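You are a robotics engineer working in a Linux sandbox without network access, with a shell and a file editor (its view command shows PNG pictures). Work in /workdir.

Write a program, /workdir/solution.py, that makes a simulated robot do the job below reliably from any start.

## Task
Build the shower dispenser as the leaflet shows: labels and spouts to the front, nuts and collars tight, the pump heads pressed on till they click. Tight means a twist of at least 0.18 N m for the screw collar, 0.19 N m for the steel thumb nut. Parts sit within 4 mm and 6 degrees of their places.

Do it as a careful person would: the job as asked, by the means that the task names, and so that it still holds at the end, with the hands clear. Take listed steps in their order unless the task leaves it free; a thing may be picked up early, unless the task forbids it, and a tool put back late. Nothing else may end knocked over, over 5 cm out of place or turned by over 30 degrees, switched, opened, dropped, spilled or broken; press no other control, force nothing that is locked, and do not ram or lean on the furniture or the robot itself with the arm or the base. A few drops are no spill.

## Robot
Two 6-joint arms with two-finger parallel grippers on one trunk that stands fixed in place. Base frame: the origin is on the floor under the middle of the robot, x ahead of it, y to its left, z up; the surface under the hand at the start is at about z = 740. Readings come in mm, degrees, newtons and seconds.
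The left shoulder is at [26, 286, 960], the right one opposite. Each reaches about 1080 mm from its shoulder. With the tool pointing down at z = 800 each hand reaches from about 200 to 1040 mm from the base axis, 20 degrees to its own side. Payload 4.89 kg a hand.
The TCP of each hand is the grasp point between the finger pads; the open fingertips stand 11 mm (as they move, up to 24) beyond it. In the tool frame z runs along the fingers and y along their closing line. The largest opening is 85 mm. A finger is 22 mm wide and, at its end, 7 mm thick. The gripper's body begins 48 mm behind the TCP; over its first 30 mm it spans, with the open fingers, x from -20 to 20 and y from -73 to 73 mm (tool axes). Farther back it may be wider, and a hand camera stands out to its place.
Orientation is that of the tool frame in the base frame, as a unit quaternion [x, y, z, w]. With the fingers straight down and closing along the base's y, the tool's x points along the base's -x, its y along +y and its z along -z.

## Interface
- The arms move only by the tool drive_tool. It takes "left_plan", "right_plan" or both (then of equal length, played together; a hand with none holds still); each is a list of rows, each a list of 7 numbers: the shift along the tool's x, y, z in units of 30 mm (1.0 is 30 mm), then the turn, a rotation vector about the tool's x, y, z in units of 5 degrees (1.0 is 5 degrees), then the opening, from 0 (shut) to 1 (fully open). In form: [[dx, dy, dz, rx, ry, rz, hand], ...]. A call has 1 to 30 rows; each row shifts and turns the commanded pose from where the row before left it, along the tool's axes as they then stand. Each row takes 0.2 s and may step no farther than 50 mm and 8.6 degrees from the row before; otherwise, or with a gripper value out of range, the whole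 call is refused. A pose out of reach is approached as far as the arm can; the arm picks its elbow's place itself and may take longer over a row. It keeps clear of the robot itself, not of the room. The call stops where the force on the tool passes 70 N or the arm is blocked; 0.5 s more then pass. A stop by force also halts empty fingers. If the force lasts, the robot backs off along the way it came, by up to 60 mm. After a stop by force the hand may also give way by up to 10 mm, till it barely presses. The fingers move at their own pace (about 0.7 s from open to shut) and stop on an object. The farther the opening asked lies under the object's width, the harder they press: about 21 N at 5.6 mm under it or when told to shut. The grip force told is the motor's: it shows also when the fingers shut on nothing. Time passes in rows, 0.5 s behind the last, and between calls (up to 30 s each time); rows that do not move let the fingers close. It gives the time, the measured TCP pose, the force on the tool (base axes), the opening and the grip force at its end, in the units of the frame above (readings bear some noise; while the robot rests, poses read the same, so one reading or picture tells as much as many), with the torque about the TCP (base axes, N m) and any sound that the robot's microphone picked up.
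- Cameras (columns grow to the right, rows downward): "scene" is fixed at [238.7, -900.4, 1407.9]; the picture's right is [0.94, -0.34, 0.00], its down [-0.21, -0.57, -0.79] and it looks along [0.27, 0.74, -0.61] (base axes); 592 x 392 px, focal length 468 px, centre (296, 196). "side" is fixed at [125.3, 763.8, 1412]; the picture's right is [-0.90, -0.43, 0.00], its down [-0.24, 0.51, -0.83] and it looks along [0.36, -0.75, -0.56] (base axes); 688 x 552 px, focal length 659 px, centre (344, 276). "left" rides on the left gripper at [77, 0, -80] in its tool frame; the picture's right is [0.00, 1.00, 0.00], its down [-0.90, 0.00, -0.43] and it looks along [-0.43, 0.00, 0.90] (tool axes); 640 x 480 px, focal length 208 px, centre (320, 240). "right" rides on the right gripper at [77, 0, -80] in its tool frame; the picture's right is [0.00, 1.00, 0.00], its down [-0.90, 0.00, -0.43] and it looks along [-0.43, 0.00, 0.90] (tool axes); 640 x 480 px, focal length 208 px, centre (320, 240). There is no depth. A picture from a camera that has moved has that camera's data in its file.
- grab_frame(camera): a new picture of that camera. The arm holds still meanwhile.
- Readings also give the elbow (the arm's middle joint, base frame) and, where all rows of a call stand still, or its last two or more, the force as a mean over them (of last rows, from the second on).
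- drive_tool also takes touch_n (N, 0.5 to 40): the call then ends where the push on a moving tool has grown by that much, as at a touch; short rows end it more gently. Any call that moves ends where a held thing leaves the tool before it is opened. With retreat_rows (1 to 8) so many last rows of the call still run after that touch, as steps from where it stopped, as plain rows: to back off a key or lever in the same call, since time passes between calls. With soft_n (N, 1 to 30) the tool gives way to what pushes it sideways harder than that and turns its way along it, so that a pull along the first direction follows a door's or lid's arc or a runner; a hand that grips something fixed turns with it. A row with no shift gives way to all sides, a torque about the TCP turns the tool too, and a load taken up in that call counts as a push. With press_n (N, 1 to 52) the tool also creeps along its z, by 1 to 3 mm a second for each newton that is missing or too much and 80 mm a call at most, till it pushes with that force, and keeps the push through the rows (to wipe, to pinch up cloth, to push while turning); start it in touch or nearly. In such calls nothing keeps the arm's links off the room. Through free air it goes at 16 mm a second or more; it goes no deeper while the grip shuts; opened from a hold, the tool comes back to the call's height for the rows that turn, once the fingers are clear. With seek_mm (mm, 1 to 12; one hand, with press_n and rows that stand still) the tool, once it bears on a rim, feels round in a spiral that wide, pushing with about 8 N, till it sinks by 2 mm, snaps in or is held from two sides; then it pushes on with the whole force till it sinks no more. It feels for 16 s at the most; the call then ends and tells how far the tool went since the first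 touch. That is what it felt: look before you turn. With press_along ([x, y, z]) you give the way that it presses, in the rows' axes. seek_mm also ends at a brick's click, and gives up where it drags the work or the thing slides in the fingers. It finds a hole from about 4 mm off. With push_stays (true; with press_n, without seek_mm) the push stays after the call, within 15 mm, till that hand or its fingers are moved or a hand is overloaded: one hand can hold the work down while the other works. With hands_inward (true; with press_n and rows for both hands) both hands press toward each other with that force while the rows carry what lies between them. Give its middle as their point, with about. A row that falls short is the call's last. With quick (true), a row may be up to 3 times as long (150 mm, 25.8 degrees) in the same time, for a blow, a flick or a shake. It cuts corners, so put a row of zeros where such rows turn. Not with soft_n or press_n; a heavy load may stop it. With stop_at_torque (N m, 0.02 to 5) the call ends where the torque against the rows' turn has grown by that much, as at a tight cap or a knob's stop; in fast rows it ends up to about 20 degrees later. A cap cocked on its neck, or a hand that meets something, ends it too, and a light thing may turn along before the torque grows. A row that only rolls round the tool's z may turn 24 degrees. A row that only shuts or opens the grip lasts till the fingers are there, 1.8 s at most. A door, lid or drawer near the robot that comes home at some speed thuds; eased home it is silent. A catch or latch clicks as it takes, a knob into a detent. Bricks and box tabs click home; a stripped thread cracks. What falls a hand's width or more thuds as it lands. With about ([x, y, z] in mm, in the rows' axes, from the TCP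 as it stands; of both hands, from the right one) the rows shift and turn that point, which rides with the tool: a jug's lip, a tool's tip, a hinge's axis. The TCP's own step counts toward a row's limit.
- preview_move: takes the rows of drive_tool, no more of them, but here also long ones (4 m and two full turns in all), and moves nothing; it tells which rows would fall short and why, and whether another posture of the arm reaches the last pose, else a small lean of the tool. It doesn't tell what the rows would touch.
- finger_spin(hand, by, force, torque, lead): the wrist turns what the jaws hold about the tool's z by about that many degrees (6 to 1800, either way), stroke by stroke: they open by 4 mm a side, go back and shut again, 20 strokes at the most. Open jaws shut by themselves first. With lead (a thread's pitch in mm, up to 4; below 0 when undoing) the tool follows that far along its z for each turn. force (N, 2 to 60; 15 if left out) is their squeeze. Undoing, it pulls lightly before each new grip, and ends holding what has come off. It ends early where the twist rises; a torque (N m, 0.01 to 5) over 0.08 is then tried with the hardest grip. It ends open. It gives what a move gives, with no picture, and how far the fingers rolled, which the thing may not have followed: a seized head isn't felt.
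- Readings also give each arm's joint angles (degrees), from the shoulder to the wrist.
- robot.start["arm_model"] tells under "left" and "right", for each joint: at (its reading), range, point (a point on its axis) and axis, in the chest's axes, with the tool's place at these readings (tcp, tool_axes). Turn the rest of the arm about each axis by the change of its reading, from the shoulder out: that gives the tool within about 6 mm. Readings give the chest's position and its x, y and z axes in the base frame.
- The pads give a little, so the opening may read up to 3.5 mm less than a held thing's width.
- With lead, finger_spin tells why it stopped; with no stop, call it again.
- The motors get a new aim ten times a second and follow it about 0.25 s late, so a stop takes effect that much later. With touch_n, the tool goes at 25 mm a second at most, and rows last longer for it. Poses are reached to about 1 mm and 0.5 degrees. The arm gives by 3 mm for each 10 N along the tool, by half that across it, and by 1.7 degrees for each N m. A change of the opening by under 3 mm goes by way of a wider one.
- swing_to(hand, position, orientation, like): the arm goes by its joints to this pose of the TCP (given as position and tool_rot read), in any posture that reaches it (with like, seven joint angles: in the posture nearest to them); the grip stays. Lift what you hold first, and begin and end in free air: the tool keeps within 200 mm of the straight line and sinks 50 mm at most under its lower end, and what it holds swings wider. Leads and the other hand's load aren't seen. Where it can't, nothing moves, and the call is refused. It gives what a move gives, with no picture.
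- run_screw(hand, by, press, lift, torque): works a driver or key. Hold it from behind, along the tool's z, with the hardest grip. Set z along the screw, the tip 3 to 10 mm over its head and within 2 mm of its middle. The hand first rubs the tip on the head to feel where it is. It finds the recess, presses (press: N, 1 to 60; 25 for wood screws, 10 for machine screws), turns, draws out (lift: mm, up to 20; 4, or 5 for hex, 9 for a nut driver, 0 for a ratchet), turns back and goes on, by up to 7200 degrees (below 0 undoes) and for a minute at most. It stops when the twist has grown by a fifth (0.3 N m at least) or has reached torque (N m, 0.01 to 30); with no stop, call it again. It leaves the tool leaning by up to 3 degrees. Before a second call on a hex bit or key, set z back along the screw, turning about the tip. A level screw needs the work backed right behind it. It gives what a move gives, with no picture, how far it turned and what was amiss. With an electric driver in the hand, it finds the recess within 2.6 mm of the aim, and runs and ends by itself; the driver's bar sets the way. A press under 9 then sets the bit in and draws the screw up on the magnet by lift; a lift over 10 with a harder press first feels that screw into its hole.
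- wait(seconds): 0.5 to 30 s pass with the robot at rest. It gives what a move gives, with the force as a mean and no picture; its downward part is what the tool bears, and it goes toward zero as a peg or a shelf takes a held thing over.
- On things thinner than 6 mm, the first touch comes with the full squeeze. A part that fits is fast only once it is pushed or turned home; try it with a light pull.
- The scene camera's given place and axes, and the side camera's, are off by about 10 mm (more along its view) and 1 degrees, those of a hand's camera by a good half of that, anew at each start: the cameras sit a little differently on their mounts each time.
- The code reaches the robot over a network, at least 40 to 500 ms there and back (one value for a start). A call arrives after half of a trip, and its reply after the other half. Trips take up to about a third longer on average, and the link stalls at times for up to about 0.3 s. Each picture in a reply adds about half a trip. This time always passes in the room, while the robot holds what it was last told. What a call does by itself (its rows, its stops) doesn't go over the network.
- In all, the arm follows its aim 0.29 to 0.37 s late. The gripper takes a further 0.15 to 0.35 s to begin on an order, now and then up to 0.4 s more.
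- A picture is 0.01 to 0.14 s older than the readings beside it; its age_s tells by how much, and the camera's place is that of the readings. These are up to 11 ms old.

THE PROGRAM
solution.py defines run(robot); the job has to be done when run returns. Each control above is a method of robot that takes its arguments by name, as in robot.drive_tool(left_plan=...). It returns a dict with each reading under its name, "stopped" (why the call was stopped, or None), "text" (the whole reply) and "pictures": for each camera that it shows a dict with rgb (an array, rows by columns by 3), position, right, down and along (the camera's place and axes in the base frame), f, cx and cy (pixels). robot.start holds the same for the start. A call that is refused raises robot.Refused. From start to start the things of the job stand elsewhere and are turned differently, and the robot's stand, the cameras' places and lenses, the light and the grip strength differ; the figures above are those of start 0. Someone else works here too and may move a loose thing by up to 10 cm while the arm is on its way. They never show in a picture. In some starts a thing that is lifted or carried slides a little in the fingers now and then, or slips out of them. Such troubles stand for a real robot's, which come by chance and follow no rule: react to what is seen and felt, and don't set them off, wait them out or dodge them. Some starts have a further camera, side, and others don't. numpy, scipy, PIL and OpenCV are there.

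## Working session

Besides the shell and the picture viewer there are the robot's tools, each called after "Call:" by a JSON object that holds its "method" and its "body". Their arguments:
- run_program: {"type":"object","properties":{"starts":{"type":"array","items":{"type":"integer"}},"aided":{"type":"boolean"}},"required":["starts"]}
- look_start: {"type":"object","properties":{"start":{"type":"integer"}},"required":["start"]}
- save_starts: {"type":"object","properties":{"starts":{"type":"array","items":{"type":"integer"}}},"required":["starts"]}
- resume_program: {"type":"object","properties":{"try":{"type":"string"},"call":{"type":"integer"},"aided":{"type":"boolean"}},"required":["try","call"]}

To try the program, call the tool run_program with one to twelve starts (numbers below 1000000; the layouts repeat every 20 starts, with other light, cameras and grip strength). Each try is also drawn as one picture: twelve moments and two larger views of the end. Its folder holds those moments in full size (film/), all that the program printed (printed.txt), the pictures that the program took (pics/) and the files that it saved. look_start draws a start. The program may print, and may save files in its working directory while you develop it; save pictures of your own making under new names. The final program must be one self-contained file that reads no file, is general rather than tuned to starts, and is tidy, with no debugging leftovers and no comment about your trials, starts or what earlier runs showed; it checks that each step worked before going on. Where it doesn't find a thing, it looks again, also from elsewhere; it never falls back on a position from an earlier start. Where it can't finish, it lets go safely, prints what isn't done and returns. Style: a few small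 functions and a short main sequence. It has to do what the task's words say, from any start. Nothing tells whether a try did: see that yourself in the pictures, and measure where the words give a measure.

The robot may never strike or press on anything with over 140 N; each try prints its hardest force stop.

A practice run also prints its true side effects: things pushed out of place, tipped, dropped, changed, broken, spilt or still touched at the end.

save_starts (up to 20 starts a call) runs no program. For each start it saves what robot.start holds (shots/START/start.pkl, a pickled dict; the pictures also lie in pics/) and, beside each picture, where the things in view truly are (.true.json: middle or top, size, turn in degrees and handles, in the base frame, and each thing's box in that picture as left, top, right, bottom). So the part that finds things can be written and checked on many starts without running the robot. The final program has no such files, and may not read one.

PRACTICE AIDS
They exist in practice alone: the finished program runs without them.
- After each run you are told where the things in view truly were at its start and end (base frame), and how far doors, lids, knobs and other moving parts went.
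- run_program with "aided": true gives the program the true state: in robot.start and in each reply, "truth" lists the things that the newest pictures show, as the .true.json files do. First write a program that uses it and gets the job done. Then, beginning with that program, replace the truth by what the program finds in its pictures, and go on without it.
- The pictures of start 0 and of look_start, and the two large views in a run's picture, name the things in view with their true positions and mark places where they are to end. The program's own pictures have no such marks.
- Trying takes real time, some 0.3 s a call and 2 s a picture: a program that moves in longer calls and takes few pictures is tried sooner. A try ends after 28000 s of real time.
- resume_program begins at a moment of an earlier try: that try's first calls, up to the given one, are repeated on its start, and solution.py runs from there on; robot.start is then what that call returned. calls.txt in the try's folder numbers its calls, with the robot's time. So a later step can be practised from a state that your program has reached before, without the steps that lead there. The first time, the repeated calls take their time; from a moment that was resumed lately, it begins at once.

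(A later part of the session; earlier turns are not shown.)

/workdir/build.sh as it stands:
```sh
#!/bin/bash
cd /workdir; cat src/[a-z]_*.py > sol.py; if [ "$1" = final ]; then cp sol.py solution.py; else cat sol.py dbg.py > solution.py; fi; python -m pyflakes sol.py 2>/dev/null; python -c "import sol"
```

```bash
cd /workdir && cat src/e_*.py src/f_*.py
```

```text
# ---------------------------------------------------------------- handling one part

ANY = tuple(range(0, 360, 15))
# tips: the fingertips' height over the part's foot; width: as gripped; wide, loose: the openings to take it and
# to let it go; turns: the hand's yaws on it; spins: the yaws that it may have in its place; stops: heights over
# its place at which to take aim; proud: how far over its place it rests before it is screwed or pressed home
Handling = namedtuple('Handling', 'tips width wide loose turns spins stops proud')
HANDLING = {
    'bottle': Handling(64, 50, 72, 60, SIDES, (0,), (24,), 0),
    'bar': Handling(1.5, 40, 54, 50, (0, 180), (0, 180), (32,), 0),
    'nut': Handling(2.5, 24, 44, 36, ANY, ANY, (21,), 6),
    'pump': Handling(97, 12, 34, 30, ANY, ANY, (97, 42), 0),
    'collar': Handling(3, 33, 52, 44, ANY, ANY, (48, 20), 6),
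    'head': Handling(3, 24, 44, 36, ANY[4:9] + ANY[16:21], (0,), (14,), 5),
}
# hold: the hand's pose in the part's frame; spin: the part's turn at its goal
Route = namedtuple('Route', 'arm hold spin')


def from_above(kind, turn):
    how = HANDLING[kind]
    return frame(z=how.tips + fingertip(how.width), yaw=turn) @ DOWN


def rate(bench, arm, part, hand, opening):
    """How well the arm can hold the part with its hand there: its clearance, less a little for awkwardness."""
    if not arm.reaches(raised(hand, HANDLING[part.kind].stops[0] + 10)):
        return -np.inf
    room = bench.clearance(apply(hand, hand_points(opening)), part)
    return min(room, 12) - abs(arm.twist(hand)) / 200 - max(0, 1 - arm.spare(hand) / 100)


def plan(bench, part, start, goal, spins=None):
    """The best route for taking the part from start to goal, or None."""
    how, best = HANDLING[part.kind], (2, None)
    for arm in bench.arms:
        holds = [from_above(part.kind, turn) for turn in how.turns]
        takes = [(rate(bench, arm, part, start @ hold, how.wide), hold) for hold in holds]
        for take, hold in sorted(takes, key=itemgetter(0))[-2 if part.shape.period == 0 else 0:]:
            for spin in (frame(yaw=yaw) for yaw in spins or how.spins if take > 0.5):
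                put = rate(bench, arm, part, goal @ spin @ hold, how.loose)
                best = max(best, (0.8 * min(take, put) + 0.1 * (take + put), Route(arm, hold, spin)), key=itemgetter(0))
    return best[1]


def free_spots(bench, part):
    """Poses for the part on bare table, those midway between the arms first."""
    first = bench.all('rest')[0].pose[0, 3] - 60
    poses = [frame(x, y, TABLE, yaw_of(part.pose)) for x in np.arange(first, 750, 30) for y in range(-420, 421, 30)]
    poses.sort(key=lambda pose: -min(arm.spare(pose) for arm in bench.arms))
    return (pose for pose in poses if bench.clearance(apply(pose, dots(part.shape.radius, 10)), part) > 40)


def inspect(bench, arm, part):
    """Goes over the part and finds it precisely."""
    for _ in range(2):
        bench.go(arm, bench.vantage(arm, part.pose, max(930, part.pose[2, 3] + part.shape.height + 90)))
        view = arm.look()
        if bench.spot(part, [view]):
            return bench.watch(view, part)
        if not bench.spot(part, [view], 120, 180):
            break
    raise Trouble(f'the {part.kind} is not where it was')


def regard(arm, view):
    """Measures how the held part sits in the fingers; tells how far it has slid sideways. One view can't tell a
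    small part's slide toward the camera from one along the fingers, so only long parts are fitted freely."""
    part, before, trials = arm.held, arm.held.pose, []
    for z in (0, 3, -3, 7, 12, 18):
        part.pose = arm.pose @ frame(z=z) @ arm.grip
        turn = 10 * (part.kind in ('bottle', 'bar'))
        trials.append((fit(part, [view], slack=(0, 0, 4, 0, 0, turn), about=arm.pose) - 0.05 * bool(z), part.pose))
    share, part.pose = max([(0.35, before), *trials], key=itemgetter(0))
    pose = part.pose
    if part.kind not in ('bottle', 'bar', 'pump') or refit(part, [view], slack=(4, 0.5, 4, 0, 2, turn), about=arm.pose) < share + 0.1:
        part.pose = pose
    arm.grip = inv(arm.pose) @ part.pose
    ends = part.shape.outline(np.zeros(3))[:, 0]
    return np.linalg.norm((apply(part.pose, ends) - apply(before, ends))[:, :2], axis=1).max()


def grasp(bench, arm, part, hold):
    how = HANDLING[part.kind]
    over = part.shape.height - how.tips + 12
    arm.opening = how.wide
    bench.go(arm, part.pose @ hold @ frame(z=-over - 25))
    if not bench.spot(part, [arm.look()], turn=25):
        raise Trouble(f'the {part.kind} has moved')
    hand = part.pose @ hold
    arm.settle(hand @ frame(z=-over), 1)
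    arm.move(hand @ frame(z=-1), step=5, touch_n=8)
    if (inv(hand) @ arm.pose)[2, 3] < -4.5:
        raise Trouble('the fingers have met something')
    arm.settle(hand, 0.8)
    arm.set_opening(0)
    if abs(arm.width - how.width) > 4:
        raise Trouble(f'the fingers have missed the {part.kind}')
    view = arm.look()
    part.pose = arm.pose @ frame(0, -(inv(arm.pose) @ part.pose)[1, 3]) @ inv(arm.pose) @ part.pose
    refit(part, [view], slack=(1.2, 0.5, 0, 0, 0, 3 * (part.kind in ('bottle', 'bar'))), about=arm.pose)
    arm.held, arm.grip = part, inv(arm.pose) @ part.pose


def take(bench, arm, part, hold):
    grasp(bench, arm, part, hold)
    part.origin, arm.clicked = part.pose, False
    if arm.move(raised(arm.pose, 10), step=5, touch_n=20)['stopped']:
        arm.held = None
        raise Trouble(f'the {part.kind} is held fast')
    arm.move(raised(arm.pose, HANDLING[part.kind].stops[0]), step=12)


def let_go(arm, part):
    """Opens the fingers and lifts them clear of the part."""
    how = HANDLING[part.kind]
    arm.held = None
    arm.set_opening(how.loose)
    arm.move(raised(arm.pose, part.shape.height - how.tips + 25), step=15)


def offer(bench, arm, goal):
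    """Brings the held part down onto goal; tells how far over it the part has come to rest."""
    part, how = arm.held, HANDLING[arm.held.kind]

    def aim(height):
        return raised(goal, height) @ inv(arm.grip)

    def height():
        return part.pose[2, 3] - goal[2, 3]

    bench.go(arm, aim(how.stops[0] + 25))
    regard(arm, arm.look())
    for stop, following in zip(how.stops, (*how.stops[1:], -2)):
        for _ in range(4):
            arm.settle(aim(stop))
            if regard(arm, arm.look()) < 0.6:
                break
        arm.lower(aim(following), 5)
        if height() > max(following, how.proud) + 2.5:
            arm.drive([np.eye(4)] * 3, press_n=6, seek_mm=3, press_along=(-arm.pose[2, :3]).tolist())
            arm.lower(raised(arm.pose, min(-0.5, following - height())), 5)
        if height() > max(following, how.proud) + 2.5:
            break
    return height()


def set_down(bench, arm, goal):
    part = arm.held
    offer(bench, arm, goal)
    let_go(arm, part)
    part.pose = goal


def locate_assembly(bench, arm):
    """Finds the bracket with all that is on it, looking square across it."""
    for back in (80, 30, 110):
        pose = bench.bracket.pose
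        bench.go(arm, bench.vantage(arm, pose, 950, back, yaw_of(pose) + np.array([90, -90])))
        view = arm.look()
        if bench.spot_assembly(view):
            return
        bench.spot_assembly(view, 120, 60)
    raise Trouble('the bracket does not show clearly')


def sight(bench, route, place):
    """Takes a small part near its place and finds the assembly from there; tells whether it could."""
    arm = route.arm
    hand = raised(bench.seat(place) @ route.spin @ route.hold, HANDLING[arm.held.kind].stops[0] + 55)
    bench.go(arm, bench.vantage(arm, hand, hand[2, 3], 15, [yaw_of(hand)]))
    return bench.spot_assembly(arm.look())


def insert(bench, route, place):
    """Puts the held part in its place, as far as it goes by itself, and keeps hold of it."""
    arm, part, how = route.arm, route.arm.held, HANDLING[route.arm.held.kind]
    for attempt in range(3):
        if attempt or part.kind not in ('bottle', 'bar') and not sight(bench, route, place):
            locate_assembly(bench, arm)
        height = offer(bench, arm, bench.seat(place) @ route.spin)
        if height < how.proud + 2.5:
            return
        arm.move(raised(arm.pose, how.stops[0] + 15 - height), step=10)
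    raise Trouble(f'the {part.kind} does not go into its place')


def relay(bench, part, place):
    """Puts the part where a hand can take it on from: on the table, a pump in a free bottle."""
    if part.kind == 'pump':
        stops = [(bench.seat((x, place[1])), (x, place[1])) for x in POCKETS]
        stops = [stop for stop in stops if all(apart(stop[0], pump.pose) > 20 for pump in bench.all('pump'))]
    else:
        stops = ((pose, None) for pose in free_spots(bench, part) if apart(pose, part.pose) > 50)
    for pose, neck in islice(stops, 30):
        route = plan(bench, part, part.pose, pose, SIDES if part.shape.period else ANY)
        if route and plan(bench, part, pose @ route.spin, bench.seat(place)):
            take(bench, route.arm, part, route.hold)
            if not neck:
                return set_down(bench, route.arm, pose @ route.spin)
            insert(bench, route, neck)
            let_go(route.arm, part)
            part.pose = bench.seat(neck)
            return
    raise Trouble(f'no hand can get at the {part.kind}')


def bring(bench, part, place):
    """Takes the part to its place, by way of another spot if need be; gives the arm that holds it."""
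    for _ in range(3):
        route = plan(bench, part, part.pose, bench.seat(place))
        arm = route.arm if route else bench.nearest_arm(part.pose)
        arm.opening = 85.0 if part.kind in ('bottle', 'bar') else HANDLING[part.kind].wide + 10
        if part.kind in ('bottle', 'bar'):
            locate_assembly(bench, arm)
        inspect(bench, arm, part)
        if part.kind != 'bottle' or bench.face_label(arm, part):
            if route := plan(bench, part, part.pose, bench.seat(place)):
                take(bench, route.arm, part, route.hold)
                insert(bench, route, place)
                return route.arm
        relay(bench, part, place)
    raise Trouble(f'no hand can bring the {part.kind} to its place')


# ---------------------------------------------------------------- the job

PITCHES = {'nut': 1, 'collar': 3}
TIGHT = 0.3


def tighten(bench, arm, part, seat):
    """Screws the part home, with the hand centred on the thread; takes it off again if it does not run true."""
    how, pitch = HANDLING[part.kind], PITCHES[part.kind]
    axis = frame(*(seat + part.pose)[:2, 3] / 2, seat[2, 3] + how.proud)
    arm.held = None
    arm.set_opening(how.loose)
    arm.settle(axis @ from_above(part.kind, yaw_of(arm.pose)), 0.3)
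    travel, tight = 0, False
    for _ in range(6):
        if not tight and travel < how.proud + 3:
            reply = arm.spin(by=min(1800, (how.proud + 3.5 - travel) * 360 / pitch), torque=TIGHT, lead=pitch)
            travel += reply['fingers rolled'] * pitch / 360
            tight = 'rose to the torque' in (reply['stopped'] or '')
    if tight and travel > how.proud - 1.5:
        return let_go(arm, part)
    for _ in range(4):
        arm.spin(by=-1800, torque=2 * TIGHT, lead=-pitch)
        if abs(arm.width - how.width) < 4:
            arm.held, arm.grip, arm.opening = part, inv(from_above(part.kind, 0)), 0
            break
    raise Trouble(f'the {part.kind} has not run home on its thread')


def press_on(bench, arm, part, seat):
    """Takes hold of the head anew where it rests on its stem, turns its spout to the front and presses it till it clicks."""
    how, turn = HANDLING[part.kind], yaw_of(inv(arm.grip))
    let_go(arm, part)
    if not arm.clicked:
        part.pose = raised(seat, how.proud)
        grasp(bench, arm, part, from_above(part.kind, turn))
        arm.settle(frame(*part.pose[:3, 3], yaw_of(seat)) @ inv(arm.grip))
        arm.lower(raised(arm.pose, -how.proud - 8), 19)
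        let_go(arm, part)
    if not arm.clicked:
        arm.set_opening(0)
        arm.lower(raised(arm.pose, -45), 30)
        arm.move(raised(arm.pose, 35), step=15)
    if not arm.clicked:
        raise Trouble('the head has not clicked')


def leave(bench, arm, part, seat):
    let_go(arm, part)


def confirm(bench, arm, part):
    """Checks by sight that the part sits in its place."""
    arm.opening = 85
    for back in (0, 60, -40):
        bench.go(arm, bench.vantage(arm, part.pose, part.pose[2, 3] + part.shape.height + 70, back))
        view = arm.look()
        seen = bench.spot_assembly(view) and candidates(part, bench.but(part), [view], 6, 10)
        if seen and apart(seen[0].pose, part.pose) < 3.5:
            if not part.shape.period or abs(wrap(yaw_of(seen[0].pose) - yaw_of(part.pose))) < 5:
                return True
    return False


def recover(bench, part):
    """Frees the hands after a step that failed; a part that is still held goes back where it came from."""
    part.place = None
    for arm in bench.arms:
        with suppress(Trouble):
            if arm.held:
                set_down(bench, arm, part.origin)
        with suppress(Trouble):
            if arm.held:
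                arm.lower(raised(arm.pose, TABLE - arm.pose[2, 3]), 5)
        arm.held = None
        with suppress(Trouble):
            if arm.pose[2, 3] < 950:
                arm.set_opening(max(arm.width, HANDLING[part.kind].loose))
                arm.move(bench.climb(arm, arm.pose, 950)[0], step=15)


def install(bench, part, place):
    finish = {'nut': tighten, 'collar': tighten, 'head': press_on}.get(part.kind, leave)
    for attempt in range(8):
        try:
            if attempt:
                bench.find(part)
            arm = bring(bench, part, place)
            finish(bench, arm, part, bench.seat(place))
            part.place, part.pose = place, bench.seat(place)
            if confirm(bench, arm, part):
                return
            if finish is not leave:
                return print(f'A {part.kind} is fast, but does not show clearly in its place.')
            raise Trouble(f'the {part.kind} is not seen in its place')
        except Trouble as trouble:
            print(f'Trouble: {trouble}.')
            recover(bench, part)
    raise Trouble(f'a {part.kind} could not be fitted')


def make_room(bench, bar):
    """Pushes the empty bracket off the bar, from inside its middle pocket, till a hand will fit between the two."""
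    hand = apply(bar.pose @ from_above('bar', 0), hand_points(HANDLING['bar'].wide))
    filled = [('bracket', frame()), *(('bottle', frame(x, 0, 8)) for x in POCKETS)]
    arm = bench.nearest_arm(bench.bracket.pose)
    for _ in range(3):
        locate_assembly(bench, arm)
        start = bench.bracket.pose
        away = -np.sign(apply(inv(start), bar.pose[:3, 3])[1])
        distance = next((y for y in range(50) if all(
            Thing(kind, start @ frame(0, y * away) @ place).distance(hand).min() > 2.5 for kind, place in filled)), 50)
        if distance < 2:
            return
        inside = min((start @ frame(z=14 + fingertip(15), yaw=yaw) @ DOWN for yaw in (90, -90)), key=lambda pose: abs(arm.twist(pose)))
        arm.opening = 15
        bench.go(arm, raised(inside, 40))
        arm.lower(inside, 8)
        for push in (distance + 18, distance + 14):
            arm.move(frame(*start[:3, 1] * away * push) @ inside, step=4, touch_n=20)
        arm.move(raised(arm.pose, 80))
        arm.opening = 85
        bench.shift_assembly(start @ frame(0, away * (distance + 3)))


def build(bench):
    bench.survey()
    _, rack, bench.bracket, *bottles = (bench.pick(kind, colour) for kind, colour, *_ in STOCK[:6])
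    bench.bracket.place = (0, 0)
    make_room(bench, bench.pick('bar'))
    for bottle, x in zip(bottles, POCKETS):
        install(bench, bottle, (x, 8))
    install(bench, bench.pick('bar'), (0, 93))
    for x in STUDS:
        install(bench, bench.pick('nut'), (x, 101))
    for kind, z in (('pump', 29), ('collar', 108), ('head', 141)):
        for x in sorted(POCKETS, key=lambda x: -apart(bench.seat((x, z)), rack.pose)):
            install(bench, bench.pick(kind), (x, z))


def run(robot):
    bench = Bench(robot)
    try:
        build(bench)
        print('The dispenser is built.')
    except Trouble as trouble:
        fitted = ', '.join(thing.kind for thing in bench.mounted() if thing is not bench.bracket) or 'nothing'
        print(f'The dispenser is not finished: {trouble}. Fitted so far: {fitted}.')
    for arm in bench.arms:
        with suppress(Trouble):
            bench.travel(arm, bench.berth(arm))
```

```bash
cd /workdir && cat dbg.py x2.py ih.py lay.py lg.sh tv.py mont.py
```

```text
# ======== development logging
import time as _time, traceback as _tb, pickle as _pk
_LOG = open('log.txt', 'w', buffering=1); _S = dict(t=0, truth=[], n=0, snaps=[])
def _log(*a): print(f"[{_S['t']:.0f} #{_S['n']}]", *a, file=_LOG)
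def _fmt(p): return f"({p[0,3]:.1f},{p[1,3]:.1f},{p[2,3]:.1f} y{yaw_of(p):.1f} t{tilt_of(p):.1f})"
def _true(thing):
    c = apply(thing.pose, [0, {'head': -11.7, 'bracket': 2}.get(thing.kind, 0), thing.shape.height / 2])
    T = [t for t in _S['truth'] if [k for k in ('bracket','bottle','bar','nut','collar','head','pump','leaflet','') if k in t['name']][0] == thing.kind]
    if not T: return ''
    t = min(T, key=lambda t: np.linalg.norm(c - t['centre']))
    return f" err{np.round(c - t['centre'], 1).tolist()} Tyaw {t['yaw']} Ttilt {t['tilt']}"
class _Robot:
    def __init__(s, r): s.r = r; s.start = r.start; s.Refused = r.Refused
    def __getattr__(s, name):
        f = getattr(s.r, name)
        def call(**k):
            r = f(**k); _S['n'] += 1
            if 'time' in r: _S['t'] = r['time']
            if name == 'grab_frame': _S['truth'] = r.get('truth', [])
            opts = {a: b for a, b in k.items() if 'plan' not in a}
            if name != 'grab_frame':
                h = k.get('hand') or ('left' if 'left_plan' in k else 'right')
                extra = [l for l in r['text'].split('\n') if not l.startswith(('left_', 'right_', 'chest', 'time', 'left joints', 'right joints', 'truth'))]
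                if opts or extra:
                    _log('   ', h[0], name if name != 'drive_tool' else '', opts, r[h + '_position'], 'F', r[h + '_ft_force'], 'w', r[h + '_gripper_width'], ' | '.join(extra).replace("the force on the tool changed by as much as was asked; the commanded pose now lies on the row's line, as far along as the tool got", 'TOUCH')[:330])
            return r
        return call
def _wrap(owner, name, after=None, before=None):
    f = getattr(owner, name) if owner else globals()[name]
    def g(*a, **k):
        if before: _log(name, before(*a, **k))
        r = f(*a, **k)
        if after: _log(name, after(r, *a, **k))
        return r
    setattr(owner, name, g) if owner else globals().__setitem__(name, g)
_refit = refit
def refit(thing, views, others=(), **k):
    p0 = thing.pose; q = _refit(thing, views, others, **k); _S['q'] = round(q, 2)
    _S['snaps'].append((_S['n'], thing.kind, thing.colour, p0, thing.pose, q, [(o.kind, o.pose, o.colour, o.place) for o in others], k, [(v.n, v.tool, v.width, v.mount_, v.given) for v in views], _S['truth']))
    return q
_scan = scan
def scan(*a, **k):
    r = _scan(*a, **k); _S['sc'] = round(r[0][0], 2); _S['q'] = None; return r
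_vi = View.__init__
def _init(s, picture, mount):
    _vi(s, picture, mount); s.n, s.tool, s.width, s.mount_ = picture['n'], picture['tool'], picture['width'], np.copy(mount)
View.__init__ = _init
_pic = Arm.picture
Arm.picture = lambda s: _pic(s) | {'n': f"{_S['n']:03d}_{s.name}"}
_wrap(Bench, 'spot', after=lambda r, b, t, v, reach=12, *a, **k: f"{t.kind} r{reach} {r} sc {_S['sc']} q {_S['q']} {_fmt(t.pose)}{_true(t)}")
_wrap(Bench, 'find', before=lambda b, t: t.kind)
_wrap(Bench, 'calibrate', after=lambda r, b, arm, p: f"{arm.name} {arm.mount.round(2).tolist()} {r and _fmt(r.pose)}")
_wrap(Bench, 'take_stock', after=lambda r, b, v: ' '.join(f"{t.kind}{_fmt(t.pose)}" for t in b.things))
_wrap(None, 'print_on', after=lambda r, b, side, *a: f"{side} {r}")
def _g(arm):
    g = arm.grip @ frame(z=HANDLING[arm.held.kind].tips + fingertip(HANDLING[arm.held.kind].width)); z = g[:3, 2]
    return f"in hand {g[:3,3].round(1).tolist()} lean x{np.degrees(z[0]):.1f} y{np.degrees(z[1]):.1f} turn {yaw_of(inv(arm.grip)):.1f}"
_wrap(None, 'regard', after=lambda r, arm, v: f"{arm.held.kind} slid {r:.1f} sc 0 q {fit(Thing(arm.held.kind, arm.held.pose), [v], slack=(.01,0,0,0,0,0), reaches=(1.2,)):.2f} w {arm.width} {_g(arm)} {_fmt(arm.held.pose)}{_true(arm.held)}")
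_wrap(Bench, 'spot_assembly', after=lambda r, b, v, reach=8, *a: f"r{reach} {r} sc {_S['sc']} q {_S['q']} {_fmt(b.bracket.pose)}{_true(b.bracket)}")
_wrap(None, 'install', before=lambda b, p, pl: f"==== {p.kind} {p.colour} {_fmt(p.pose)} -> {pl} {_fmt(b.seat(pl))}")
_wrap(None, 'grasp', before=lambda b, arm, p, hold: f"{arm.name} {_fmt(hold)}")
_wrap(None, 'offer', after=lambda r, b, arm, goal: f"{arm.held.kind} rests {r:.1f} off {apart(arm.held.pose, goal):.1f}")
_wrap(None, 'confirm', after=lambda r, b, arm, p: f"{p.kind} {r} sc {_S['sc']} q {_S['q']}{_true(p)} yaw {yaw_of(p.pose):.1f}")
for _n in ('relay', 'recover', 'make_room'): _wrap(None, _n, before=lambda *a: '')
_print = print
def print(*a, **k):
    _print(*a, **k)
    if 'file' not in k: _log('PRINT', *a)
_run = run
def run(robot):
    try: _run(_Robot(robot))
    except Exception: _log(_tb.format_exc()); _print(_tb.format_exc()[-600:])
    _pk.dump(_S['snaps'], open('snaps.pkl', 'wb')); _log('cpu', _time.process_time())

# ======== experiment: drop parts on purpose and photograph them
def circle(bench, arm, pose, z=900):
    views = []
    for turn in (0, 110, -110):
        bench.go(arm, bench.vantage(arm, pose, z, 0, arm.heading(pose) + turn + np.array([0, 15, -15])))
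        views.append(arm.look())
    return views
def build(bench):
    bench.survey()
    _, rack, bench.bracket, *bottles = (bench.pick(kind, colour) for kind, colour, *_ in STOCK[:6])
    bench.bracket.place = (0, 0)
    make_room(bench, bench.pick('bar'))
    rng = np.random.default_rng(int(abs(bench.arms[0].mount[0]) * 1e4)); D = []
    def vw(views): return [(v.n, v.tool, v.width, v.mount_, v.given) for v in views]
    def kind_of(n): return [k for k in ('bracket','bottle','bar','nut','collar','head','pump','leaflet','') if k in n][0]
    def state(): return [(o.kind, o.pose, o.colour, o.place) for o in bench.things]
    order = rng.permutation(3)
    for kind, k in (('bottle', 0), ('pump', 0), ('collar', 0), ('head', 0), ('nut', 0), ('bottle', 1), ('collar', 1), ('head', 1)):
        try:
            part = bottles[order[k]] if kind == 'bottle' else bench.pick(kind)
            place = (POCKETS[order[k]], {'bottle': 8, 'pump': 29, 'collar': 108, 'head': 141, 'nut': 101}[kind])
            arm = bench.nearest_arm(part.pose); arm.opening = 85
            inspect(bench, arm, part)
            route = plan(bench, part, part.pose, bench.seat(place), SIDES)
            if not route: continue
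            arm = route.arm
            before = bench.robot.grab_frame(camera='scene')['truth']
            take(bench, arm, part, route.hold)
            goal = raised(bench.seat(place) @ route.spin @ route.hold, HANDLING[kind].stops[0] + 25)
            f = rng.uniform(0.1, 0.95); z = max(goal[2, 3], TABLE + 150 + (arm.pose[2, 3] - part.pose[2, 3]))
            mid = frame(*(arm.pose[:2, 3] * (1 - f) + goal[:2, 3] * f), z, yaw_of(arm.pose)) @ DOWN
            lean = rng.choice([0, 15, 35, 50]) if kind == 'bottle' else rng.choice([0, 45, 60, 75]) * (kind != 'pump')
            bench.go(arm, mid)
            if lean: arm.move(mid @ nudge([0, 0, 0, 0, lean, 0]))
            arm.held = None; arm.opening = HANDLING[kind].wide
            arm.move(frame(*rng.uniform(-30, 30, 2)) @ arm.pose); arm.set_opening(85)
            bench.things.remove(part)
            views = circle(bench, arm, part.pose)
            after = bench.robot.grab_frame(camera='scene')['truth']
            moved = [t for t in after if kind_of(t['name']) == kind and all(np.linalg.norm(np.subtract(t['centre'], b['centre'])) > 4 for b in before if b['name'] == t['name'])]
            _log('DROP', kind, lean, _fmt(part.pose), moved)
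            rec = dict(kind=kind, colour=part.colour, drop=part.pose, views=vw(views), things=state(), truth=moved, all=after)
            if moved and moved[0]['centre'][2] > 700:
                at = frame(*moved[0]['centre']); arm = bench.nearest_arm(at); arm.opening = 85
                rec['near'] = vw(circle(bench, arm, at)); rec['all2'] = _S['truth']
            D.append(rec); _pk.dump(D, open('drops.pkl', 'wb'))
        except Trouble as t:
            print(t); recover(bench, part)
    D.append(dict(kind='all', views=vw(next(bench.overviews())), things=state(), all=bench.robot.grab_frame(camera='scene')['truth']))
    _pk.dump(D, open('drops.pkl', 'wb'))
import pickle,glob,sys,json,cv2,numpy as np,sol as S
from an2 import series
from tv import overlay
from mont import mont
import functools
@functools.cache
def picmap(d):
    calls=[int(l.split()[0]) for l in open(d+'/calls.txt') if 'grab_frame' in l]
    fs=[f for f in sorted(glob.glob(d+'/pics/*.png'),key=lambda f:int(f.split('/')[-1].split('_')[0])) if not f.split('/')[-1].startswith('000')]
    assert len(fs)==len(calls),(len(fs),len(calls))
    return dict(zip(calls,fs))
def load(r):
    name,tool,w,m,g=r['view'];f=picmap(r['d'])[int(name.split('_')[0])]
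    c=json.load(open(f[:-3]+'json'));rgb=cv2.imread(f)[...,::-1].copy()
    pic=dict(rgb=rgb,f=c['f'],cx=c['cx'],cy=c['cy'],right=g[:3,0],down=g[:3,1],along=g[:3,2],position=g[:3,3],tool=tool,width=w)
    return S.View(pic,m),rgb,tool
def all_series(kind,pat='runs/021_*'):
    return [s for d in sorted(glob.glob(pat)) for s in series(d) if s[0]['kind']==kind]
if __name__=='__main__':
    kind=sys.argv[1];SS=all_series(kind);ims=[];lab=[]
    for s in SS[::int(sys.argv[2])][:4]:
        g=S.inv(s[0]['view'][1])@s[0]['p0']
        for r in [s[0],s[1],s[2],s[-1]]:
            v,rgb,tool=load(r);t=S.Thing(kind,tool@g,r['col'])
            ims.append(overlay(v,rgb,[t],size=400));lab.append(f"{r['d'][-6:]} {r['n']}")
    mont(ims,'v/ih.png',4 if kind!='pump' else 8,1,lab)
# offline benches from the true layouts
import pickle,numpy as np,sol as S
from sol import *
from alltruth import truth
def kind_of(n): return [k for k in ('bracket','bottle','bar','nut','collar','head','pump','leaflet','') if k in n][0]
def thing_of(t):
    k=kind_of(t['name'])
    if not k or k=='leaflet': return None
    col=[c for c in ('orange','cream','green','') if c in t['name']][0] or 'grey'
    return Thing(k,frame(*t['centre'][:2],t['foot_top_z'][0],t['yaw'])@frame(0,{'head':11.7,'bracket':-2}.get(k,0)),col)
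class R: pass
def bench_of(s):
    r=R();r.start=pickle.load(open(f'shots/{s}/start.pkl','rb'));b=Bench(r)
    for t in map(thing_of,truth(s)):
        if t and not any(o.kind==t.kind and apart(o.pose,t.pose)<5 for o in b.things): b.things.append(t)
    b.things.sort(key=lambda t:(['orange','cream','green','grey'].index(t.colour)))
    p=np.mean([t.pose for t in b.all('pump')],0);b.things+=[Thing('rack',frame(*p[:2,3],740,-90),'wood'),Thing('rest',upright(b.all('bar')[0].pose,740))]
    b.bracket=b.all('bracket')[0];b.bracket.place=(0,0)
    return b
if __name__=='__main__':
  for s in range(20):
    b=bench_of(s);bar=b.all('bar')[0];start=b.bracket.pose
    pts=apply(bar.pose@from_above('bar',0),hand_points(54));pts=np.vstack([pts,apply(bar.pose@from_above('bar',180),hand_points(54))])
    def free(pose): return min(Thing(k,pose@frame(x,0,z)).distance(pts).min() for k,x,z in [('bracket',0,0),*(('bottle',x,8) for x in POCKETS)])
    away=np.sign(apply(inv(bar.pose),start[:3,3])[1])*bar.pose[:3,1]
    d=next(d for d in range(0,100,2) if free(frame(*away*d)@start)>4)
    ol=b.bracket.shape.outline([1e3,0,0])[:,0]
    print(s,len(b.things),'bar',bar.pose[:2,3],'bracket',start[:2,3].round(),round(yaw_of(start)),'free %.1f'%free(start),'shift',d,'room before %.0f after %.0f'%(b.clearance(apply(start,ol),b.bracket),b.clearance(apply(frame(*away*d)@start,ol),b.bracket)))
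#!/bin/bash
# lg.sh run from to
awk -v a=$2 -v b=$3 '{n=$2; gsub(/[#\]]/,"",n); if ($1 !~ /^\[/ || (n+0>=a && n+0<=b)) print}' runs/$1/log.txt | sed -e 's/stopped in row/row/; s/(left hand)//; s/(right hand)//' | cut -c1-${4:-250}
from data import *
import sol as S, time
from mont import mont
def toolof(pic):
    M=np.array([[0,1,0],[-.9028,0,-.4301],[-.4301,0,.9028]]).T
    C=np.eye(4);C[:3,:3]=M;C[:3,3]=[77,0,-80]
    G=np.eye(4);G[:3]=np.column_stack([pic[k] for k in('right','down','along','position')]);return G@np.linalg.inv(C)
def true_things(T):
    O=[]
    for t in T:
        n=t['name'];k=[k for k in('bracket','bottle','bar','nut','collar','head','pump','leaflet') if k in n][0]
        P=S.frame(*t['centre'][:2],t['foot_top_z'][0],t['yaw'])
        if k=='head': P=P@S.frame(0,11.7)
        if k=='bracket': P=P@S.frame(0,-2)
        if k in S.SHAPES: O.append(S.Thing(k,P,n.split()[0] if k=='bottle' else 'grey'))
    return O
def overlay(view,rgb,things,focus=None,others=(),size=480):
    U=[];
    for t in things:
        E=S.apply(t.pose,t.shape.outline(S.apply(S.inv(t.pose),view.eye))[:,0]);E=E[view.sees(E,[t,*others])];U.append(view.project(E))
    U=np.vstack(U)
    if not len(U): return None
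    a=np.maximum(U.min(0)-12,0).astype(int);b=(U.max(0)+12).astype(int);im=rgb[a[1]:b[1],a[0]:b[0],::-1]
    z=min(size/im.shape[1],size*.75/im.shape[0]);im=cv2.resize((255*(im/255)**.7).astype(np.uint8),None,fx=z,fy=z,interpolation=cv2.INTER_CUBIC)
    for q in U: cv2.circle(im,tuple(((q-a+.5)*z).astype(int).tolist()),1,(0,0,255),-1)
    return im
if __name__=='__main__':
    H={}
    for s in range(1,21):
        V,T=survey(s);TT=true_things(T);bar0=[t for t in TT if t.kind=='bar'][0]
        for o in(0,12):
            t0=time.time();m=S.rough_mount([v['pic'] for v in V[o:o+8]]);m0=m.copy()
            vs=[S.View(v['pic'],m,toolof(v['pic']),v['w']) for v in V[o:o+8]]
            sc,p=S.scan(S.SHAPES['bar'],'grey',vs[:4],S.frame(550,0,752),(250,250),np.arange(-110,-69,2),1)[0]
            bar=S.Thing('bar',p);S.fit(bar,vs,[],S.ON_TABLE+(0,0,0,1,1,1),mount=m,reaches=(8,6,4,3));q=S.fit(bar,vs,[],S.ON_TABLE+(1,1,1,1,1,1),mount=m)
            H[s,V[o]['arm']]=m
            print(s,V[o]['arm'][0],f'{sc:.2f} q {q:.2f}',(m-m0).round(2),(bar.pose[:2,3]-bar0.pose[:2,3]).round(2),round(S.yaw_of(bar.pose)-S.yaw_of(bar0.pose),2),f'{time.time()-t0:.1f}s')
    pickle.dump(H,open('H1.pkl','wb'))
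def views(s):
    H=pickle.load(open('H1.pkl','rb'));V,T=survey(s)
    for v in V: v['view']=S.View(v['pic']|dict(tool=toolof(v['pic']),width=v['w']),H[s,v['arm']])
    return V,true_things(T)
import sys,cv2,numpy as np
def mont(files,out,cols=3,scale=1.0,labels=None):
    ims=[cv2.imread(f) if isinstance(f,str) else f for f in files]
    ims=[cv2.resize(i,None,fx=scale,fy=scale,interpolation=cv2.INTER_AREA if scale<1 else cv2.INTER_CUBIC) for i in ims]
    h=max(i.shape[0] for i in ims);w=max(i.shape[1] for i in ims)
    rows=(len(ims)+cols-1)//cols
    M=np.zeros((rows*h,cols*w,3),np.uint8)
    for k,i in enumerate(ims):
        r,c=divmod(k,cols);M[r*h:r*h+i.shape[0],c*w:c*w+i.shape[1]]=i
        lab=labels[k] if labels else (files[k][-28:] if isinstance(files[k],str) else str(k))
        cv2.putText(M,lab,(c*w+3,r*h+14),0,0.45,(0,255,255),1)
    cv2.imwrite(out,M)
if __name__=='__main__':
    mont(sys.argv[4:],sys.argv[1],int(sys.argv[2]),float(sys.argv[3]))
```

```bash
cd /workdir && for s in 131 137 125 133; do echo == $s; cut -c1-220 runs/024_start$s/printed.txt | head -30; done; grep -n "fell short" runs/024_start131/log.txt | head
```

```text
== 131
the collar has moved
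the fingers have met something
the left arm fell short: None
the left arm fell short: None
the left arm fell short: None
The dispenser is not finished: the left arm fell short: None. Fitted so far: nothing.
== 137
the bottle has left the fingers
the left arm fell short: None
the left arm fell short: None
the left arm fell short: None
the left arm fell short: None
the collar is not where it was
the fingers have missed the head
The dispenser is built.
== 125
the fingers have met something
The dispenser is built.
== 133
the fingers have met something
The dispenser is built.
57:[338 #170] PRINT the left arm fell short: None
60:[340 #171] PRINT the left arm fell short: None
63:[342 #172] PRINT the left arm fell short: None
66:[344 #173] PRINT The dispenser is not finished: the left arm fell short: None. Fitted so far: nothing.
```

```bash
cd /workdir && ./lg.sh 024_start131 140 175 260; echo; grep -n "#1[5-7][0-9]\|^1[5-7][0-9]" runs/024_start131/calls.txt | head -0; sed -n '160,175p' runs/024_start131/calls.txt | cut -c1-260
```

```text
[291 #144] spot nut r12 True sc 0.43 q 0.52 (572.3,235.4,740.0 y-77.3 t0.0) err[-94.7, -51.6, 0.0] Tyaw -92.0 Ttilt 0
[294 #146]     r  {'touch_n': 8} [574.6, 234.6, 793.9] F [0.0, -0.2, 0.5] w 45.6 row 3 : TOUCH
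[294 #146] PRINT the fingers have met something
[294 #146] recover 
[312 #153] spot bottle r12 True sc 0.57 q 0.76 (768.4,305.0,740.0 y-77.4 t0.0) err[0.4, 1.0, 0.2] Tyaw 12.0 Ttilt 0
[312 #153] spot bottle r12 True sc 0.51 q 0.7 (884.0,356.0,740.0 y-135.1 t0.0) err[-0.0, 1.0, 0.2] Tyaw 138.0 Ttilt 0
[312 #153] spot nut r12 True sc 0.84 q 1.0 (666.3,286.8,740.0 y-83.1 t0.0) err[-0.7, -0.2, 0.0] Tyaw -92.0 Ttilt 0
[312 #153] spot head r12 True sc 0.68 q 0.9 (705.4,344.0,740.0 y-98.4 t0.0) err[-0.1, 0.7, -0.4] Tyaw -100.0 Ttilt 0
[312 #154] grasp left (0.0,0.0,84.6 y90.0 t0.0)
[315 #156] spot bottle r12 True sc 0.6 q 0.64 (768.8,304.3,740.0 y-77.9 t0.0) err[0.8, 0.3, 0.2] Tyaw 12.0 Ttilt 0
[323 #160]     l  {'touch_n': 8} [768.3, 304.9, 826.0] F [0.1, -0.3, -0.4] w 72.7 
[328 #164]     l  {'touch_n': 20} [768.7, 304.2, 834.9] F [0.2, 0.0, -0.4] w 49.8 
[336 #169]     l  {} [785.2, 192.4, 973.5] F [-0.2, -0.4, -0.7] w 49.8 left hand out of reach, approached as far as the arm can: row 5 (row 5: joint 3 at its end (1 is at the shoulder); short by 1.0 mm and 4.0 degrees)
[338 #170]     l  {} [785.8, 191.2, 973.1] F [-1.0, -0.8, -0.6] w 72.5 left hand out of reach, approached as far as the arm can: row 1 (row 1: joint 3 at its end (1 is at the shoulder); short by 27.0 mm and 0.0 degrees) | heard: thud
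[338 #170] PRINT the left arm fell short: None
[338 #170] recover 
[340 #171]     l  {} [784.8, 191.8, 981.9] F [-0.3, -0.1, -0.2] w 72.5 left hand out of reach, approached as far as the arm can: row 1 (row 1: joint 3 at its end (1 is at the shoulder); short by 20.0 mm and 0.0 degrees)
[340 #171] PRINT the left arm fell short: None
[340 #171] recover 
[342 #172]     l  {} [782.3, 192.4, 991.9] F [-0.1, 0.1, -0.4] w 85.2 left hand out of reach, approached as far as the arm can: row 1 (row 1: joint 3 at its end (1 is at the shoulder); short by 22.0 mm and 0.0 degrees)
[342 #172] PRINT the left arm fell short: None
[342 #172] recover 
[344 #173]     l  {} [781.3, 192.9, 997.2] F [-1.1, -1.2, -0.7] w 85.2 left hand out of reach, approached as far as the arm can: row 1 (row 1: joint 3 at its end (1 is at the shoulder); short by 30.0 mm and 0.0 degrees)
[344 #173] PRINT The dispenser is not finished: the left arm fell short: None. Fitted so far: nothing.
[347 #175]     l  {} [779.8, 192.6, 1005.2] F [0.1, 0.1, -0.3] w 85.2 left hand out of reach, approached as far as the arm can: row 1 (row 1: joint 3 at its end (1 is at the shoulder); short by 19.0 mm and 0.0 degrees)
[347 #175] cpu 69.0278038

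160 322.9 s drive_tool
161 324.1 s drive_tool
162 326.4 s drive_tool
163 326.6 s grab_frame
164 328.5 s drive_tool
165 330.0 s drive_tool
166 331.6 s drive_tool
167 333.1 s drive_tool
168 334.3 s drive_tool
169 336.4 s drive_tool
170 338.2 s drive_tool
171 340.0 s drive_tool
172 342.1 s drive_tool
173 343.6 s drive_tool
174 345.4 s drive_tool
175 347.0 s drive_tool
```

```bash
cd /workdir && grep -B6 -A2 "fell short" runs/024_start137/log.txt | cut -c1-260 | head -60; for s in 125 133; do grep -B5 "met some" runs/024_start$s/log.txt | cut -c1-260; done
```

```text
[206 #103] grasp left (0.0,0.0,25.9 y45.0 t0.0)
[217 #109] spot collar r12 True sc 0.49 q 0.79 (443.6,-280.9,740.0 y-83.7 t0.0) err[0.6, 0.1, 0.0] Tyaw -81.0 Ttilt 0
[220 #111]     l  {'touch_n': 8} [444.8, -281.5, 767.1] F [0.4, 1.1, 0.6] w 52.3 
[226 #116]     l  {'touch_n': 20} [443.5, -282.0, 775.6] F [0.4, 0.2, 0.3] w 32.0 
[231 #119]     l  {} [487.6, -220.1, 945.9] F [0.2, 0.8, -0.5] w 32.0 left hand out of reach, approached as far as the arm can: row 5 (row 5: joint 3 at its end (1 is at the shoulder); short by 1.0 mm and 7.0 degrees)
[233 #120]     l  {} [488.4, -220.3, 945.5] F [0.0, -0.2, -0.3] w 52.4 left hand out of reach, approached as far as the arm can: row 1 (row 1: joint 3 at its end (1 is at the shoulder); short by 26.0 mm and 0.0 degrees) | heard: thud
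[233 #120] PRINT the left arm fell short: None
[233 #120] recover 
[237 #123]     l  {} [487.4, -219.4, 953.5] F [0.0, 0.3, 0.2] w 85.1 left hand out of reach, approached as far as the arm can: row 1 (row 1: joint 3 at its end (1 is at the shoulder); short by 31.0 mm and 0.0 degrees)
[237 #123] PRINT the left arm fell short: None
[237 #123] recover 
[239 #124]     l  {} [485.4, -218.0, 963.1] F [0.6, 0.5, 0.8] w 85.1 left hand out of reach, approached as far as the arm can: row 1 (row 1: joint 3 at its end (1 is at the shoulder); short by 22.0 mm and 0.0 degrees)
[239 #124] PRINT the left arm fell short: None
[239 #124] recover 
[240 #125]     l  {} [485.2, -216.3, 973.1] F [0.6, 0.6, 0.7] w 85.1 left hand out of reach, approached as far as the arm can: row 1 (row 1: joint 3 at its end (1 is at the shoulder); short by 31.0 mm and 0.0 degrees)
[240 #125] PRINT the left arm fell short: None
[240 #125] recover 
[252 #131] spot collar r12 False sc 0.01 q None (478.2,-212.4,923.0 y-80.6 t27.5) err[33.4, -9.0, 182.0] Tyaw -105.0 Ttilt 0
[404 #205] spot head r12 False sc 0.0 q None (639.8,348.3,740.0 y-96.1 t0.0) err[130.2, -14.5, -0.4] Tyaw -90.0 Ttilt 90
[404 #205] spot head r120 True sc 0.37 q 0.4 (632.5,291.5,740.0 y-20.1 t0.0) err[130.4, -83.4, -0.4] Tyaw -90.0 Ttilt 90
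[404 #206] grasp left (0.0,0.0,26.1 y75.0 t0.0)
[407 #208] spot nut r12 True sc 0.82 q 0.79 (743.6,347.9,740.0 y-82.6 t0.0) err[0.6, -0.1, 0.0] Tyaw -33.0 Ttilt 0
[411 #210]     l  {'touch_n': 8} [742.8, 347.5, 773.0] F [-1.1, 0.1, 0.9] w 44.0 stopped in row 5 (left hand): TOUCH
[411 #210] PRINT the fingers have met something
[522 #305] spot nut r12 True sc 0.55 q 0.95 (465.7,200.3,740.0 y-84.5 t0.0) err[-0.3, 0.3, 0.0] Tyaw 81.0 Ttilt 0
[522 #305] spot head r12 True sc 0.45 q 0.85 (527.6,246.4,740.0 y-105.2 t0.0) err[-0.7, 0.5, -0.4] Tyaw -106.0 Ttilt 0
[522 #306] grasp left (0.0,0.0,26.6 y120.0 t0.0)
[525 #308] spot head r12 True sc 0.63 q 0.83 (383.0,196.5,740.0 y-121.3 t0.0) err[-0.0, -0.4, -0.4] Tyaw -121.0 Ttilt 0
[528 #310]     l  {'touch_n': 8} [383.6, 195.9, 783.9] F [0.2, 0.4, 0.7] w 44.5 stopped in row 5 (left hand): TOUCH
[528 #310] PRINT the fingers have met something
```

```bash
cd /workdir && ./build.sh && tail -3 solution.py
```

```text
    try: _run(_Robot(robot))
    except Exception: _log(_tb.format_exc()); _print(_tb.format_exc()[-600:])
    _pk.dump(_S['snaps'], open('snaps.pkl', 'wb')); _log('cpu', _time.process_time())
```

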